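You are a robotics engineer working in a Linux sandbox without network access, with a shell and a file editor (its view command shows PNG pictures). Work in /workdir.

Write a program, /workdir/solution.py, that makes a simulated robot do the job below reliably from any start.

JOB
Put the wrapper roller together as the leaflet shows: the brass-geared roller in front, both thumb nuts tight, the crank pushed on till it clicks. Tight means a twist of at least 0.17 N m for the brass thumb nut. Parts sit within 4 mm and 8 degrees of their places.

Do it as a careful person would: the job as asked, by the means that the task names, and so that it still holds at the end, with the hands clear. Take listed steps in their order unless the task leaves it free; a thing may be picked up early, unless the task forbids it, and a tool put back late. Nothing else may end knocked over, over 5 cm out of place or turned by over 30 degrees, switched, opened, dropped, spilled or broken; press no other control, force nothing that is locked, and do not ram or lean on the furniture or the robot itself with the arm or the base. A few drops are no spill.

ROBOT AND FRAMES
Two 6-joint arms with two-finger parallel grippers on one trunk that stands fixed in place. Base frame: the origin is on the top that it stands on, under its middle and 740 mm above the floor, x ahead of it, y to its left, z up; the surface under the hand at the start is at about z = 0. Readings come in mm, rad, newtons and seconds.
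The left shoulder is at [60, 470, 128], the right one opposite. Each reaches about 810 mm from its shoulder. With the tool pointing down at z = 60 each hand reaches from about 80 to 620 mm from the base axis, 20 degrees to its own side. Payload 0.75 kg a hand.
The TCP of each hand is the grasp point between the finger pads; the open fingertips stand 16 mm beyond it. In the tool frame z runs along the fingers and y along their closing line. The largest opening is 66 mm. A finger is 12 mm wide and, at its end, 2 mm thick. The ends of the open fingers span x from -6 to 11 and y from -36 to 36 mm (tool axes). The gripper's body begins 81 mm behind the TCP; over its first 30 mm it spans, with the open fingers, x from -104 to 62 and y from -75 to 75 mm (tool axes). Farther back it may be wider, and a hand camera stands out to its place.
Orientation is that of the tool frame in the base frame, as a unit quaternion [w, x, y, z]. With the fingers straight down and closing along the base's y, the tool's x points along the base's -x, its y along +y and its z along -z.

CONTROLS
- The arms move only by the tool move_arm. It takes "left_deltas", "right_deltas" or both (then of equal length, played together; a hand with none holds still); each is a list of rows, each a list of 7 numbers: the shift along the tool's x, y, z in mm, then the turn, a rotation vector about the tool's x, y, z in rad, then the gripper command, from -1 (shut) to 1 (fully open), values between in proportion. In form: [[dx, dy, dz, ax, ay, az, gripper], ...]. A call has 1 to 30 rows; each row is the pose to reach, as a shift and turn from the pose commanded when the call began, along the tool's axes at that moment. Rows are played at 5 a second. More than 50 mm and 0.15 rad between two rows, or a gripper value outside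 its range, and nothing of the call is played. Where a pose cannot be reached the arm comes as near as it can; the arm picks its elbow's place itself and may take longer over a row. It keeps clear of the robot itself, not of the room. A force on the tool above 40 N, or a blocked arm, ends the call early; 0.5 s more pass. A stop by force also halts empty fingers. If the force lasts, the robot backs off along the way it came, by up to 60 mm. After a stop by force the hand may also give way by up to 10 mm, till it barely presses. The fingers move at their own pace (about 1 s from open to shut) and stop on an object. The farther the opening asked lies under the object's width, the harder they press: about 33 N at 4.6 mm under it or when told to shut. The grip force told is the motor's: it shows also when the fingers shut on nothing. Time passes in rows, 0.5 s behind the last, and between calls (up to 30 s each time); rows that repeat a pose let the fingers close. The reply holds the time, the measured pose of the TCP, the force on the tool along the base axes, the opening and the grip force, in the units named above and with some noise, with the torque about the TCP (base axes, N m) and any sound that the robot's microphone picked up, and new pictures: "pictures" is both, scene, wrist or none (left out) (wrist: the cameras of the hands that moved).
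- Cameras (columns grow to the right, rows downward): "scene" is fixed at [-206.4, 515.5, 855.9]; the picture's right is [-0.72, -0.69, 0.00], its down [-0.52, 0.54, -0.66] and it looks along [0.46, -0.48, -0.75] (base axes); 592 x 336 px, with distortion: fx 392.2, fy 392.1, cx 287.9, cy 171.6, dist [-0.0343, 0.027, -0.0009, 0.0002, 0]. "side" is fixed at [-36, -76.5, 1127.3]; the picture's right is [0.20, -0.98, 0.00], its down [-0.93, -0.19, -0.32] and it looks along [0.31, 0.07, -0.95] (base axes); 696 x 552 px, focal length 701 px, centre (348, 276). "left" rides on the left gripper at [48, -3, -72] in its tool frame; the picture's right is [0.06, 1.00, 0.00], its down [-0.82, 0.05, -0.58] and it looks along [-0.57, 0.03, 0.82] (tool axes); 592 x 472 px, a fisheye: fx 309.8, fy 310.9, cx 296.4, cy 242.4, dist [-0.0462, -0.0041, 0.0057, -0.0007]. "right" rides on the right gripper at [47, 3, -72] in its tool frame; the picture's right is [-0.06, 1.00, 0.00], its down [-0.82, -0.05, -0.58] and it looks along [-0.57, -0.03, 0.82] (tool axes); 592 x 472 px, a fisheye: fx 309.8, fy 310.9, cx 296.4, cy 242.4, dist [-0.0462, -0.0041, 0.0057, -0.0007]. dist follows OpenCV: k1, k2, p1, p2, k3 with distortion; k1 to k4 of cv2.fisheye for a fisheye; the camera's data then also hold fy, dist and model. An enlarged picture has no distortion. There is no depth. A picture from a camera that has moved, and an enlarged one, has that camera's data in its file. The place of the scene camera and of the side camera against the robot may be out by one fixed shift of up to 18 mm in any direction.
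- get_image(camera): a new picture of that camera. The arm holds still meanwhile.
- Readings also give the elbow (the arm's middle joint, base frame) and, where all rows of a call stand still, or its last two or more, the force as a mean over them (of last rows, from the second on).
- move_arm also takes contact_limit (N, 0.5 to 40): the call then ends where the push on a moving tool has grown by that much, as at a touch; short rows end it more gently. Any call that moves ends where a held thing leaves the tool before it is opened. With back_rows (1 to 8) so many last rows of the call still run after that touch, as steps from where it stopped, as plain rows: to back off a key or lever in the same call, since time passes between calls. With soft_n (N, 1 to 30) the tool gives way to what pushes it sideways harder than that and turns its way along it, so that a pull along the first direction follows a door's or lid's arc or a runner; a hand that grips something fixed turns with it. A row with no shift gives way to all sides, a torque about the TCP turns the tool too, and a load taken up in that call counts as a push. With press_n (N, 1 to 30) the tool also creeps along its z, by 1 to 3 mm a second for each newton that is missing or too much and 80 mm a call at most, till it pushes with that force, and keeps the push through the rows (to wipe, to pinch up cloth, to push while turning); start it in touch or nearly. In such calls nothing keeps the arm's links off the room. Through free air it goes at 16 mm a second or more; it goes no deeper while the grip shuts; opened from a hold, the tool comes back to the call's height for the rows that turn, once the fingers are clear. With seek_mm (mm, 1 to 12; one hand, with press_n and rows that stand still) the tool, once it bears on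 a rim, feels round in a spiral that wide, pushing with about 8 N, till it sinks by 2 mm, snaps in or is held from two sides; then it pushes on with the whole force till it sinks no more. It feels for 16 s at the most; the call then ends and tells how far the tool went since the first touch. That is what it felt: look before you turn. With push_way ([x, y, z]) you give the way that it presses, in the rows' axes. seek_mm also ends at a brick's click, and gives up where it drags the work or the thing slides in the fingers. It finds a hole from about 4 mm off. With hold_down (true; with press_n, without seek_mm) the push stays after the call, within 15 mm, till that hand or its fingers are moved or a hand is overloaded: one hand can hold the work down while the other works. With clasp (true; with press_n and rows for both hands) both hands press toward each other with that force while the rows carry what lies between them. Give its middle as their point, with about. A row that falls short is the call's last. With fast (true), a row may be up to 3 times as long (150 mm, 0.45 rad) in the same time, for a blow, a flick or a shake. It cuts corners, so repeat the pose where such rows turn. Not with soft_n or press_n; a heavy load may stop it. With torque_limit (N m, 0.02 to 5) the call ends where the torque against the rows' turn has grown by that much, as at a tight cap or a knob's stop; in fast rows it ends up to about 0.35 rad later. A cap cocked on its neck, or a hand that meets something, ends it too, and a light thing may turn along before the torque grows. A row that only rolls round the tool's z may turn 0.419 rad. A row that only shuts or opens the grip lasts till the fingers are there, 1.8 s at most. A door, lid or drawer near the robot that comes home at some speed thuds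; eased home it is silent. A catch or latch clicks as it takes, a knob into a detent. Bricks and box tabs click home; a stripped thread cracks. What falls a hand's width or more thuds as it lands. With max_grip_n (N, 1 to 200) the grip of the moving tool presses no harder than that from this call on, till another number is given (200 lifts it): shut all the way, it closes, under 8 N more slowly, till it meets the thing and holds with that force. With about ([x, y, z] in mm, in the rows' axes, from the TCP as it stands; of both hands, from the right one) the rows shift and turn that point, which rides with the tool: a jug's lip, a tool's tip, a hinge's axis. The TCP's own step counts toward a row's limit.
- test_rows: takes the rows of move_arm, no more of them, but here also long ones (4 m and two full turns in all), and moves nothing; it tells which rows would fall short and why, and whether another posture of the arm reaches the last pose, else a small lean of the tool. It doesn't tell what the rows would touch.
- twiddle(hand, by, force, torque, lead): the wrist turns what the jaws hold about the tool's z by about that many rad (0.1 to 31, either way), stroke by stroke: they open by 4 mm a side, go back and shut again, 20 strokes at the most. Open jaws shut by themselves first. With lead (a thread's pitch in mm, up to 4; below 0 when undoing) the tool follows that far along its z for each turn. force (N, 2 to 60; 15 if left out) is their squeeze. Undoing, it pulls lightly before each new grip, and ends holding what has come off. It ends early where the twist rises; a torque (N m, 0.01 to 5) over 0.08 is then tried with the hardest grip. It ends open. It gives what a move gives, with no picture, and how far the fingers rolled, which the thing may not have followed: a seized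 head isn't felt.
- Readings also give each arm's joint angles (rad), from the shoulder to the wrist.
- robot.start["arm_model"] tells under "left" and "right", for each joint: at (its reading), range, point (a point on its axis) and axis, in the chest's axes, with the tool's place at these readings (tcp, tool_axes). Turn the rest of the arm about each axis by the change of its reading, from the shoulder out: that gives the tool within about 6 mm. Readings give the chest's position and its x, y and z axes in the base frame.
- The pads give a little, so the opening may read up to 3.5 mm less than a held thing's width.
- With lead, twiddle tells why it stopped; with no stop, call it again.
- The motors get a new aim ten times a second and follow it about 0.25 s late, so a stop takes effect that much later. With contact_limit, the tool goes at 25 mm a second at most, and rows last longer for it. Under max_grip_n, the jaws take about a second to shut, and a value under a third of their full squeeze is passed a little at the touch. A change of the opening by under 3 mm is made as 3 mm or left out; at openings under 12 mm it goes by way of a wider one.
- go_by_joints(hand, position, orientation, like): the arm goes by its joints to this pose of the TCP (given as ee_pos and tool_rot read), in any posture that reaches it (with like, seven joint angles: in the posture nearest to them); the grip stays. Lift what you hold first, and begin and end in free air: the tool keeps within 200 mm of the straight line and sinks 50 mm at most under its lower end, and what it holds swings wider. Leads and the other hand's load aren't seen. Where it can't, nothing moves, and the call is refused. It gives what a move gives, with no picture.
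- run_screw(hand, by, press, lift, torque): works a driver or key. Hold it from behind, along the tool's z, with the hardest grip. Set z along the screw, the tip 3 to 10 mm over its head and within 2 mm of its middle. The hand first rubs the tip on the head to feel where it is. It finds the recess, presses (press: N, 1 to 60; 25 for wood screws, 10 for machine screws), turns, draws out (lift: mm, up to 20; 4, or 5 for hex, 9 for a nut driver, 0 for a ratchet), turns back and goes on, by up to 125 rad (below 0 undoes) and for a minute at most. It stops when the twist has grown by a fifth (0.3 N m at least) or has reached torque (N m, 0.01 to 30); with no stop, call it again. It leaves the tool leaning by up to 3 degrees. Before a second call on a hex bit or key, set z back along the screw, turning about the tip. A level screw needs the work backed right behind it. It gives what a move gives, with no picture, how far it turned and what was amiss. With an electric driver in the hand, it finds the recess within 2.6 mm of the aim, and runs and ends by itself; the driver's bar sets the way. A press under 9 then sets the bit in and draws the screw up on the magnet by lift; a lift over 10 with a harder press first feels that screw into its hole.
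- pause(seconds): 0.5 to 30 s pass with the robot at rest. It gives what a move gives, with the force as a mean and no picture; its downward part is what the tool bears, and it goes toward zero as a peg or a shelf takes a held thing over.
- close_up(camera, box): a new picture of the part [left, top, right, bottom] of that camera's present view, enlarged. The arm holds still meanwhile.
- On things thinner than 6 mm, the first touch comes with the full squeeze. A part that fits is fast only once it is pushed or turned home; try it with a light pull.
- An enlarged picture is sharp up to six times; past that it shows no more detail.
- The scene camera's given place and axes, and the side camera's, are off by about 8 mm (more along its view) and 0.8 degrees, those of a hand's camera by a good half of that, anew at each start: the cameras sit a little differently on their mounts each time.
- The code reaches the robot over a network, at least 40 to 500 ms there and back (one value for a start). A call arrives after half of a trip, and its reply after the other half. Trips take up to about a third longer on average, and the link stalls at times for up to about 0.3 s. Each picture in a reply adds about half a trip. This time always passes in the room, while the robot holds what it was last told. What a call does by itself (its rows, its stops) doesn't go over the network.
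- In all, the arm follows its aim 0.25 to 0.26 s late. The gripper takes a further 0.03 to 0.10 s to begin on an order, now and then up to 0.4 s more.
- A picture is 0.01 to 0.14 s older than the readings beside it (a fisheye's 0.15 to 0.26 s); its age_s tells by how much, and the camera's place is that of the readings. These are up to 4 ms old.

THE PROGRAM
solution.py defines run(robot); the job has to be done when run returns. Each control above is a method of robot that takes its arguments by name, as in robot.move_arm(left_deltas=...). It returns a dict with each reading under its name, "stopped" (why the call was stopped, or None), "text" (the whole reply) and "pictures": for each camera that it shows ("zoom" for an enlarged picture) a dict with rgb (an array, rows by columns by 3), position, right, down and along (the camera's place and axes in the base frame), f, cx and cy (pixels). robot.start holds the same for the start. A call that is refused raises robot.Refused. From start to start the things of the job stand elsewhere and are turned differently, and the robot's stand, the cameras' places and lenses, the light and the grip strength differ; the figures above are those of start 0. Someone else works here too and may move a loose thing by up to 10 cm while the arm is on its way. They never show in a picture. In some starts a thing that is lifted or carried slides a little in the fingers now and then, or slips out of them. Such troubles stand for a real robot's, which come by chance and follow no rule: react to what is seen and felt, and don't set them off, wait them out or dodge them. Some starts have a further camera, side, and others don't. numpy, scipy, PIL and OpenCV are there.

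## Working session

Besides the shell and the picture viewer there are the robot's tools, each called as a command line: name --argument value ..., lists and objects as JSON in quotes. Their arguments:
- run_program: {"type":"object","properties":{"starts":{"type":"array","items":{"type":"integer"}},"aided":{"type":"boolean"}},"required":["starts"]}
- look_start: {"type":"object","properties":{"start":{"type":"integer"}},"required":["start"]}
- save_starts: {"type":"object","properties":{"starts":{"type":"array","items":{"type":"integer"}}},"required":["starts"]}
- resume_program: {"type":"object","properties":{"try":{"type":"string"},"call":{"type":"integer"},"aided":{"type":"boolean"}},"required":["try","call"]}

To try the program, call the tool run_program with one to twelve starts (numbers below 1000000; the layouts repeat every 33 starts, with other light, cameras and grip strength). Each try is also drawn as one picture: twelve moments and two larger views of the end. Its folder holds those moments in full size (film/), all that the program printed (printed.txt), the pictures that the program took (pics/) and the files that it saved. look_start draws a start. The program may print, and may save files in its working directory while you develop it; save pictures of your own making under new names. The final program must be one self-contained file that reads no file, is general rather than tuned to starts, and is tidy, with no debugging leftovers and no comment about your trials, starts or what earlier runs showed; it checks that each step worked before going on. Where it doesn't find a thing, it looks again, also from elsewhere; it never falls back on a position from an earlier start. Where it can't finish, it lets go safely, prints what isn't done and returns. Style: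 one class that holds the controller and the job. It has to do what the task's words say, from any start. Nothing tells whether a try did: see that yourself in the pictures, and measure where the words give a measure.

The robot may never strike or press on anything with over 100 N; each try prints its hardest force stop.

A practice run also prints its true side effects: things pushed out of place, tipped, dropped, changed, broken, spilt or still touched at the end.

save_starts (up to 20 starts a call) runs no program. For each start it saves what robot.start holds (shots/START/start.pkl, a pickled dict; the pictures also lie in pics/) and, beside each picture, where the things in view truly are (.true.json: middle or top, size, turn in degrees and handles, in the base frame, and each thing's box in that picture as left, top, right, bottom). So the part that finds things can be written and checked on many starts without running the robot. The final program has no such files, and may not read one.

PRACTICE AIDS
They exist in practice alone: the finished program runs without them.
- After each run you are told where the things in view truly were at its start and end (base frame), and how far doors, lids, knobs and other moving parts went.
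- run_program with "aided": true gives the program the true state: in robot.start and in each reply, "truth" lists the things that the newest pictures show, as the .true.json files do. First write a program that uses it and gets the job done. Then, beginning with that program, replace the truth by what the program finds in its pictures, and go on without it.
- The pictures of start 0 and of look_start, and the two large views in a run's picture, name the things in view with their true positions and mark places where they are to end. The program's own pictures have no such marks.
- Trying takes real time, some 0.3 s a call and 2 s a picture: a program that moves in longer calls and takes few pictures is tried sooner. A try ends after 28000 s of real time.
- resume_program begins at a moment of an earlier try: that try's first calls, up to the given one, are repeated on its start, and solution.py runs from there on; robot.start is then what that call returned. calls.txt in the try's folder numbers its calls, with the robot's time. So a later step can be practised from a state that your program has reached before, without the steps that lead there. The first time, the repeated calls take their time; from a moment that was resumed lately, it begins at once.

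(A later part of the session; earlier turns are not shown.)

```bash
cd /workdir && wc -l src/*.py tools/*.py && cat src/a_geometry.py src/b_parts.py
```

```text
   191 src/a_geometry.py
   186 src/b_parts.py
   211 src/c_vision.py
   153 src/c_wsearch.py
   104 src/d_arm.py
   441 src/e_control.py
   108 src/f_plan.py
   447 src/g_handle.py
     6 tools/build.py
    80 tools/dev.py
     9 tools/ed.py
    17 tools/frommark.py
    77 tools/harness.py
    21 tools/lib.py
     3 tools/main_dev.py
    13 tools/mont.py
    17 tools/offline.py
    35 tools/params.py
    53 tools/parts_param.py
    34 tools/plantest.py
    12 tools/searchtest.py
    46 tools/shapefit.py
    18 tools/show.py
     9 tools/truth.py
  2291 total
import functools
import itertools
from types import SimpleNamespace

import cv2
import numpy as np
from scipy.linalg import block_diag
from scipy.optimize import linprog
from scipy.spatial import ConvexHull
from scipy.spatial.transform import Rotation

# ---------------------------------------------------------------- poses (4 x 4, mm and rad)

X, Y, Z = np.eye(3)
DEG = np.pi / 180


def unit(v):
    v = np.asarray(v, float)
    return v / (np.linalg.norm(v, axis=-1, keepdims=True) + 1e-12)


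def turn(vector):
    return cv2.Rodrigues(np.asarray(vector, float))[0]


def turn_of(matrix):
    return Rotation.from_matrix(matrix).as_rotvec()


def pose(place=(0, 0, 0), axes=np.eye(3)):
    m = np.eye(4)
    m[:3, :3], m[:3, 3] = axes, place
    return m


def inverse(m):
    return pose(-m[:3, :3].T @ m[:3, 3], m[:3, :3].T)


def apply(m, points):
    return np.asarray(points, float) @ m[:3, :3].T + m[:3, 3]


def moved(m, shift):
    return pose(m[:3, 3] + shift, m[:3, :3])


def step(twist):
    return pose(twist[:3], turn(twist[3:]))


def twist_of(m):
    return np.r_[m[:3, 3], turn_of(m[:3, :3])]


def adjoint(m):
    axes = m[:3, :3]
    return np.block([[axes, np.cross(m[:3, 3], axes.T).T], [np.zeros((3, 3)), axes]])


def spread(mm, degrees):
    """Covariance of a pose from its standard deviations along and about its own axes."""
    return np.diag(np.r_[np.ones(3) * mm, np.ones(3) * degrees * DEG] ** 2)


# ---------------------------------------------------------------- shapes: unions of convex solids

def box(xs, ys, zs):
    return np.array(list(itertools.product(xs, ys, zs)), float)


def prism(profile, ys):
    """A convex (x, z) profile drawn out along y."""
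    return np.array([(x, y, z) for x, z in profile for y in ys], float)


def ring(axis, at, radius, centre=(0, 0, 0), sides=32):
    angle = np.arange(sides) * 2 * np.pi / sides
    points = np.c_[np.full(sides, at), radius * np.cos(angle), radius * np.sin(angle)]
    return np.roll(points, axis, axis=1) + centre


def barrel(axis, profile, centre=(0, 0, 0), sides=32):
    """A convex solid of revolution from (place along the axis, radius) pairs."""
    return np.vstack([ring(axis, at, radius, centre, sides) for at, radius in profile])


def rounded(x, y, radius, z):
    """Corners of a level rectangle with rounded corners."""
    angle = np.concatenate([np.linspace(k, k + 1, 5) for k in range(4)]) * np.pi / 2
    centres = np.repeat([(1, 1), (-1, 1), (-1, -1), (1, -1)], 5, axis=0) * (x - radius, y - radius)
    return np.c_[centres + radius * np.c_[np.cos(angle), np.sin(angle)], np.full(20, z)]


def depth_in(form, points):
    """How deep each point lies in the shape; below zero outside."""
    heights = points @ form.planes[:, :3].T + form.planes[:, 3]
    return -np.maximum.reduceat(heights, form.starts, axis=1).min(axis=1)


def shape(solids, marks=(), colour=None, pitch=1.5):
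    """Planes for hiding and collision, and points along the visible edges for fitting.

    marks are (closed loop, face normal) pairs for the rims of holes."""
    planes, edges, corners = [], [], []
    for points in solids:
        hull, first = ConvexHull(points), sum(map(len, corners))
        normals = hull.equations[:, :3]
        planes.append(np.unique(hull.equations.round(5), axis=0))
        corners.append(points)
        for face, k in np.ndindex(hull.neighbors.shape):
            other = hull.neighbors[face, k]
            if other > face and normals[face] @ normals[other] < 0.9999:
                edges.append((*(np.delete(hull.simplices[face], k) + first), normals[face], normals[other]))
    solid_corners = np.vstack(corners)
    for loop, normal in marks:
        first = sum(map(len, corners))
        corners.append(loop)
        edges += [(first + k, first + (k + 1) % len(loop), normal, normal) for k in range(len(loop))]
    form = SimpleNamespace(planes=np.vstack(planes), starts=np.cumsum([0] + [len(p) for p in planes[:-1]]),
                           corners=solid_corners, low=solid_corners.min(axis=0), high=solid_corners.max(axis=0),
                           solids=solids, colour=colour, vertices=np.vstack(corners))
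    tail, head, one, two = (np.array(column) for column in zip(*edges))
    span = form.vertices[head] - form.vertices[tail]
    length = np.linalg.norm(span, axis=1)
    count = np.maximum(1, np.round(length / pitch)).astype(int)
    edge = np.repeat(np.arange(len(count)), count)
    share = np.concatenate([(np.arange(n) + 0.5) / n for n in count])
    points = form.vertices[tail[edge]] + span[edge] * share[:, None]
    one, two = one[edge].astype(float), two[edge].astype(float)
    cosine = np.sum(one * two, axis=1, keepdims=True)
    into_one, into_two = unit(one * cosine - two), unit(two * cosine - one)
    hidden_one = depth_in(form, points + 0.3 * into_one + 0.05 * one) > 0
    hidden_two = depth_in(form, points + 0.3 * into_two + 0.05 * two) > 0
    bare = np.where(hidden_one[:, None], two, one)
    beyond = points - 0.3 * np.where(hidden_one[:, None], into_two, into_one)
    joint = hidden_one | hidden_two
    crease = depth_in(form, beyond + 0.1 * bare) > 0
    keep = ~joint | (crease & ~(hidden_one & hidden_two))
    form.smooth = ((cosine[:, 0] > 0.93) & (cosine[:, 0] < 0.99999))[keep]
    form.worth = np.where(form.smooth & (length[edge] > 100)[keep], 0.25, 1)
    form.one = np.where(joint[:, None], bare, one)[keep]
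    form.two = np.where(joint[:, None], bare, two)[keep]
    form.points, form.along, form.length = points[keep], unit(span)[edge][keep], (length / count)[edge][keep]
    form.rank = np.arange(keep.sum()) * 0.618034 % 1
    form.probes = np.vstack([solid_corners, form.points[form.rank * 4 < form.length]])
    form.centre, form.radius = (form.low + form.high) / 2, np.linalg.norm(form.high - form.low) / 2
    form.link = (tail[edge][keep], head[edge][keep], share[keep])  # DEV
    return form


def first_hit(form, origin, rays):
    """Distance along each unit ray to where it enters the shape; infinite for a miss."""
    with np.errstate(divide='ignore', invalid='ignore'):
        a, b = (form.low - origin) / rays, (form.high - origin) / rays
        near = np.minimum(a, b).max(axis=1) < np.maximum(a, b).min(axis=1)
        slope = (rays[near] @ form.planes[:, :3].T).astype(np.float32)
        reach = (-(form.planes[:, :3] @ origin + form.planes[:, 3] + 0.04)).astype(np.float32) / slope
    enter = np.maximum.reduceat(np.where(slope < 0, reach, -np.inf), form.starts, axis=1)
    leave = np.minimum.reduceat(np.where(slope >= 0, reach, np.inf), form.starts, axis=1)
    distance = np.full(len(rays), np.inf)
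    distance[near] = np.where((enter < leave) & (enter > 0), enter, np.inf).min(axis=1, initial=np.inf)
    return distance



def clearance(bodies, others, enough=20.0):
    """The least gap between two lists of (shape, pose) pairs, counted up to enough; below zero where they overlap."""
    least = enough
    if not others:
        return least
    places = np.array([there for _, there in others])
    lows, highs = np.array([other.low for other, _ in others]), np.array([other.high for other, _ in others])
    for form, place in bodies:
        centres = np.einsum('ni,nij->nj', apply(place, form.centre) - places[:, :3, 3], places[:, :3, :3])
        gaps = np.linalg.norm(centres - np.clip(centres, lows, highs), axis=1) - form.radius
        for k in np.flatnonzero(gaps < least):
            other, seen = others[k][0], inverse(places[k]) @ place
            for source, solid, shift in ((form, other, seen), (other, form, inverse(seen))):
                points = apply(shift, source.probes)
                points = points[np.all((points > solid.low - least) & (points < solid.high + least), axis=1)]
                if len(points):
                    least = min(least, -depth_in(solid, points).max())
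            if least < 0:
                return least
    return least


def lowest(form, place):
    return apply(place, form.corners)[:, 2].min()


# ---------------------------------------------------------------- the frame, the board and the hand (mm)

BOARD_TOP, FRAME_FLOOR, CHEEK_TOP, STUD_TOP = 8.0, 20.0, 123.0, 146.0
STUD_Y, THREAD, ROLLER_X, ROLLER_Z, BAR_X, HUB_LENGTH = 90.0, 5.9, 15.6, 98.0, 38.1, 27.0
FINGER_TIP, PAD_X, WIDEST = 16.0, 3.5, 66.0
BOTH = (1, -1)


def frame_solids():
    solids = [box((-65, 65), (-110, 138), (10, FRAME_FLOOR)), box((-49, 49), (129, 134.3), (FRAME_FLOOR, 35.7))]
    for s in BOTH:
        ys = (s * 78.1, s * 102.1)
        solids.append(prism([(-60, FRAME_FLOOR), (60, FRAME_FLOOR), (52.1, 90), (-52.1, 90)], ys))
        for a, b in ((-52.1, -42.7), (-33.5, -21.1), (-10.2, 10.2), (21.1, 33.5), (42.7, 52.1)):
            solids.append(prism([(a, 90), (b, 90), (b, CHEEK_TOP - 3.3), (b - 1.8, CHEEK_TOP), (a + 1.8, CHEEK_TOP),
                                 (a, CHEEK_TOP - 3.3)], ys))
        solids += [box((t * 10.2, t * 21.1), ys, (90, 93)) for t in BOTH]
        solids.append(box((s * 52, s * 56.5), (-50, 50), (FRAME_FLOOR, 24.5)))
        solids.append(box((s * 43.2, s * 47.8), (102.1, 130), (FRAME_FLOOR, 32.3)))
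    return solids


def holder_solids():
    """The pairs of low posts on the board that keep bars and rollers."""
    rows = [(x, -290, 70, 5, 22) for x in (55, 100)] + [(x, 285, 50, 16, 18) for x in (5, 75)]
    return [box((x + s * near, x + s * (near + 6)), (y + t * apart - 6, y + t * apart + 6), (BOARD_TOP, top))
            for x, y, apart, near, top in rows for s in BOTH for t in BOTH]


def finger_solids(side):
    """The tapering end of a finger, then the rest of it."""
    neck = box((-19.5, 19), (5.05, 24.8), (-36,))
    solids = [np.vstack([box((-1.4, 8.6), (0.05, 1.8), (FINGER_TIP,)), neck]),
              barrel(1, [(5, 13), (27.5, 13)], (16, 0, -47), 12),
              np.vstack([neck, box((-28, 20), (6.5, 28.5), (-60,)), box((-20, 20), (7.5, 28.5), (-80,))])]
    return [solid * (1, side, 1) for solid in solids]


def finger_place(side, gap):
    return pose((0, side * gap / 2, 0))


FRAME = shape(frame_solids(), colour='red')
STUDS = shape([barrel(2, [(CHEEK_TOP, 3), (STUD_TOP, 3)], (0, s * STUD_Y, 0), 20) for s in BOTH])
BOARD = shape([box((-185, 125), (-420, 420), (0, BOARD_TOP))], colour='green', pitch=3)
HOLDERS = shape(holder_solids(), pitch=4)
LEAFLET = shape([prism([(123, 0), (330, 0), (240, 270), (205, 270)], (-230, 290))], pitch=15)
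FINGER_ENDS = {side: shape(finger_solids(side)[:1], colour='dark', pitch=0.7) for side in BOTH}
FINGER_ROOTS = {side: shape(finger_solids(side)[1:], pitch=4) for side in BOTH}
RAIL = shape([box((-20, 20), (-75, 75), (-108, -79))], pitch=8)
PALM = shape([*RAIL.solids, box((40, 64), (-25, 25), (-95, -70)),
              box((0, 62), (-25, 25), (-115, -85)), prism([(0, -146), (-106, -146), (-106, -82), (-85, -84), (-55, -90), (0, -90)], (-24, 24)),
              box((-35, 35), (-35, 35), (-225, -100))], pitch=8)


def hand_bodies(tool, gap):
    fingers = [(forms[side], tool @ finger_place(side, gap)) for forms in (FINGER_ENDS, FINGER_ROOTS) for side in BOTH]
    return fingers + [(PALM, tool)]


# ---------------------------------------------------------------- the parts, each in the axes it has when assembled

HALF_TURNS = [pose(axes=turn(axis * np.pi)) for axis in (0 * Z, Z, X, Y)]


def grasps(point, closing, toward, depth, width, leans, cost=0.0):
    """Tool poses on a part: the fingertips go depth beyond point, leaning by so many degrees about the closing line."""
    found = []
    for lean, side in itertools.product(leans, BOTH):
        z, y = turn(unit(closing) * lean * DEG) @ unit(toward), side * unit(closing)
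        x = np.cross(y, z)
        tip = point + unit(toward) * (depth - 5 * abs(np.sin(lean * DEG)))
        found.append(SimpleNamespace(tool=pose(tip - FINGER_TIP * z - PAD_X * x, np.c_[x, y, z]), width=width,
                                     cost=cost + abs(lean) / 40))
    return found


def fan(most, stride=15):
    return np.arange(-most, most + 1, stride)


def turns_about(axis, degrees):
    return [pose(axes=turn(axis * angle * DEG)) for angle in degrees]


def kind(name, form, holds, seats, alike, tumbles, route, slack, **particulars):
    """A sort of part.

    alike are the turns that leave it as it was, tumbles are those by which it may come to rest, on its feet.
    It comes to a seat by way of the offsets in route, within slack mm of them, turned by one of turns and then by
    poise, and may be let go up to drop mm short of it; swing is the cost of a radian of that turn. spin is the axis of
    a round one, tints are the colours of its solids, twins the turns after which it looks the same from above."""
    holds = [SimpleNamespace(tool=flip @ hold.tool, width=hold.width, cost=hold.cost) for hold in holds for flip in alike]
    rests = [pose(axes=turn(np.asarray(tumble) * DEG)) for tumble in tumbles]
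    usual = dict(feet=form.probes, turns=alike, poise=pose(), drop=0, swing=0, spin=None,
                 tints=[form.colour] * len(form.solids), twins=[pose()])
    return SimpleNamespace(name=name, form=form, bulk=shape([form.corners], pitch=3), holds=holds, alike=alike,
                           rests=[moved(rest, -Z * lowest(form, rest)) for rest in rests], seats=[pose(seat) for seat in seats],
                           route=np.array(route, float), slack=slack, **{**usual, **particulars})


def pan_kind():
    form = shape([np.vstack([rounded(49.5, 75.5, 7, 19.3), rounded(48.5, 74.5, 7, 0)])])
    holds = [hold for y in (0, 15, -15, 30, -30) for hold in grasps((49, y, 20), X, -Z, 14, 2, fan(30, 10), abs(y) / 30)]
    return kind('pan', form, holds, [(0, 0, FRAME_FLOOR + 0.7)], HALF_TURNS[:2], [0 * X], [112 * Z, 12 * Z], 1.3, drop=6,
                tints=['pale'])


def bar_kind():
    form = shape([box((-4, 4), (-102, 102), (-15, 15))], colour='pale')
    holds = [hold for y in (0, 20, -20, 40, -40) for hold in grasps((0, y, 15), X, -Z, 19, 8, fan(45), abs(y) / 60)]
    holds += [hold for y in (0, 25, -25, 55, -55, 90, -90) for hold in grasps((4, y, 0), Z, -X, 6.5, 30, fan(30), 1 + abs(y) / 40)]
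    return kind('bar', form, holds, [(BAR_X, -1.2, 105), (-BAR_X, -1.2, 105)], HALF_TURNS, [0 * X, 90 * Y], [40 * Z], 1.0,
                drop=15)


def roller_kind(name, end, x, gear_colour):
    form = shape([barrel(1, [(-75.5, 14), (-74.5, 15), (74.5, 15), (75.5, 14)]), barrel(1, [(end, 5), (-75.5, 5)], sides=24),
                  barrel(1, [(75.5, 5), (106, 5)], sides=24), barrel(1, [(106, 16), (115, 16)])])
    holds = [hold for y in (5, 20, -10) for hold in grasps((0, y, 0), X, -Z, 5.5, 30, fan(40, 10), abs(y - 5) / 30)]
    return kind(name, form, holds, [(x, 0, ROLLER_Z)], HALF_TURNS[:1], [0 * X], [40 * Z], 1.2, drop=27,
                turns=turns_about(Y, fan(30)), spin=Y, tints=['pale', None, None, gear_colour],
                feet=barrel(1, [(-75, 16.7), (75, 16.7)]))


def block_kind():
    legs = [prism([(s * 10.9, 19.2), (s * 20.5, 19.2), (s * 20.5, 1.5), (s * 18.5, 0), (s * 12.9, 0), (s * 10.9, 1.5)],
                  (-10, 10)) for s in BOTH]
    form = shape([box((-46, 46), (-10, 10), (19.2, 29))] + legs, [(ring(2, 29, 3.7, sides=16), Z)], 'blue')
    holds = [hold for x in (0, 15, -15) for hold in grasps((x, 0, 29), Y, -Z, 9, 20, fan(30), abs(x) / 60)]
    holds += [hold for x in (34, -34) for hold in grasps((x, 10, 24.1), Z, -Y, 13, 10, fan(45), 1)]
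    return kind('block', form, holds, [(0, s * STUD_Y, CHEEK_TOP - 18.6) for s in BOTH], HALF_TURNS[:2],
                [0 * X, 90 * X, 180 * X], [31 * Z], 0.7, drop=12)


def nut_kind():
    form = shape([barrel(2, [(5, 11.6), (18, 11.6)]), barrel(2, [(0, 7.6), (5, 7.6)])],
                 [(ring(2, 18, 3.1, sides=16), Z)], pitch=1)
    holds = [SimpleNamespace(tool=pose(11 * Z, turn(X * np.pi) @ turn(Y * lean * DEG)) @ pose(-9 * Z), width=23, cost=abs(lean) / 5)
             for lean in (0, 3, -3, 6, -6)]
    return kind('nut', form, holds, [(0, s * STUD_Y, CHEEK_TOP + 10.2 + THREAD) for s in BOTH],
                turns_about(Z, range(0, 360, 30)), [0 * X, 90 * X, 180 * X], [14 * Z], 0.6, drop=3, spin=Z,
                tints=['yellow', 'yellow'])


def guard_kind():
    form = shape([box((-42, 42), (10, 12), (0, 100)), box((-40, 40), (-12, 10), (98, 100))]
                 + [box((s * 40, s * 42), (-12, 10), (0, 100)) for s in BOTH], colour='pale')
    holds = [hold for x in (38, -38) for hold in grasps((x, 0, 100), Y, -Z, 10, 24, fan(45))]
    holds += [hold for s in BOTH for hold in grasps((s * 41, -12, 50), X, Y, 16, 2, fan(60), 2)]
    return kind('guard', form, holds, [(0, 115.5, FRAME_FLOOR)], HALF_TURNS[:1], [0 * X, -90 * X, 90 * X],
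                [(0, 18, 40), (0, 0.3, 23)], 0.9, drop=12, poise=pose(axes=turn(-3.5 * DEG * X)), twins=HALF_TURNS[:2])


def hopper_kind():
    solids = []
    for s in BOTH:
        solids += [box((-47, 47), (s * 73.3, s * 76.5), (8.6, 44)), box((s * 44, s * 47), (-73, 73), (0, 10)),
                   prism([(s * 14.3, 8.6), (s * 17.8, 8.6), (s * 47, 42.4), (s * 43.2, 42.4)], (-73.3, 73.3))]
    slope = unit((29, 0, 33.8))
    holds = [hold for y in (0, 20, -20)
             for hold in grasps((45.1, y, 42.4), np.cross(slope, Y), -slope, 20, 3, fan(45), abs(y) / 40)]
    return kind('hopper', shape(solids, colour='yellow'), holds, [(0, 0, 111.4)], HALF_TURNS[:2], [0 * X, 180 * Y],
                [48 * Z, 18 * Z], 1.2)


def crank_kind():
    form = shape([barrel(1, [(-HUB_LENGTH, 11), (0, 11)]), box((-6.5, 6.5), (-26.7, -22.5), (-61.5, -8)),
                  barrel(1, [(-85, 9), (-84, 10), (-27.7, 10), (-26.7, 9)], (0, 0, -57))])
    lever = [(shape(form.solids[1:2], pitch=0.7), pose())]
    holds = [hold for s in BOTH for y in (-6, -7.5) for hold in grasps((0, y, 0), Z, s * X, 6.5, 22, (15 * s, 20 * s, 25 * s))
             if clearance(hand_bodies(hold.tool, 30), lever) > 1]
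    return kind('crank', form, holds, [(-ROLLER_X, -104, ROLLER_Z)], HALF_TURNS[:1], [-90 * Y, 90 * Y], [-26 * Y], 0.7,
                turns=turns_about(Y, fan(90)), swing=2, spin=Y, tints=['pale', None, 'dark'])


PAN, BAR, BLOCK, NUT, GUARD, HOPPER, CRANK = (make() for make in (pan_kind, bar_kind, block_kind, nut_kind, guard_kind,
                                                                  hopper_kind, crank_kind))
IDLER, DRIVE = roller_kind('idler', -101.5, ROLLER_X, 'dark'), roller_kind('drive roller', -123.5, -ROLLER_X, 'yellow')
STAND = kind('frame', FRAME, [], [], HALF_TURNS[:1], [0 * X], [], 0)
LEAFLET_ORDER = (PAN, BAR, IDLER, DRIVE, BLOCK, NUT, GUARD, HOPPER, CRANK)
SEARCH_ORDER = (HOPPER, BLOCK, DRIVE, IDLER, NUT, CRANK, PAN, GUARD, BAR)
```

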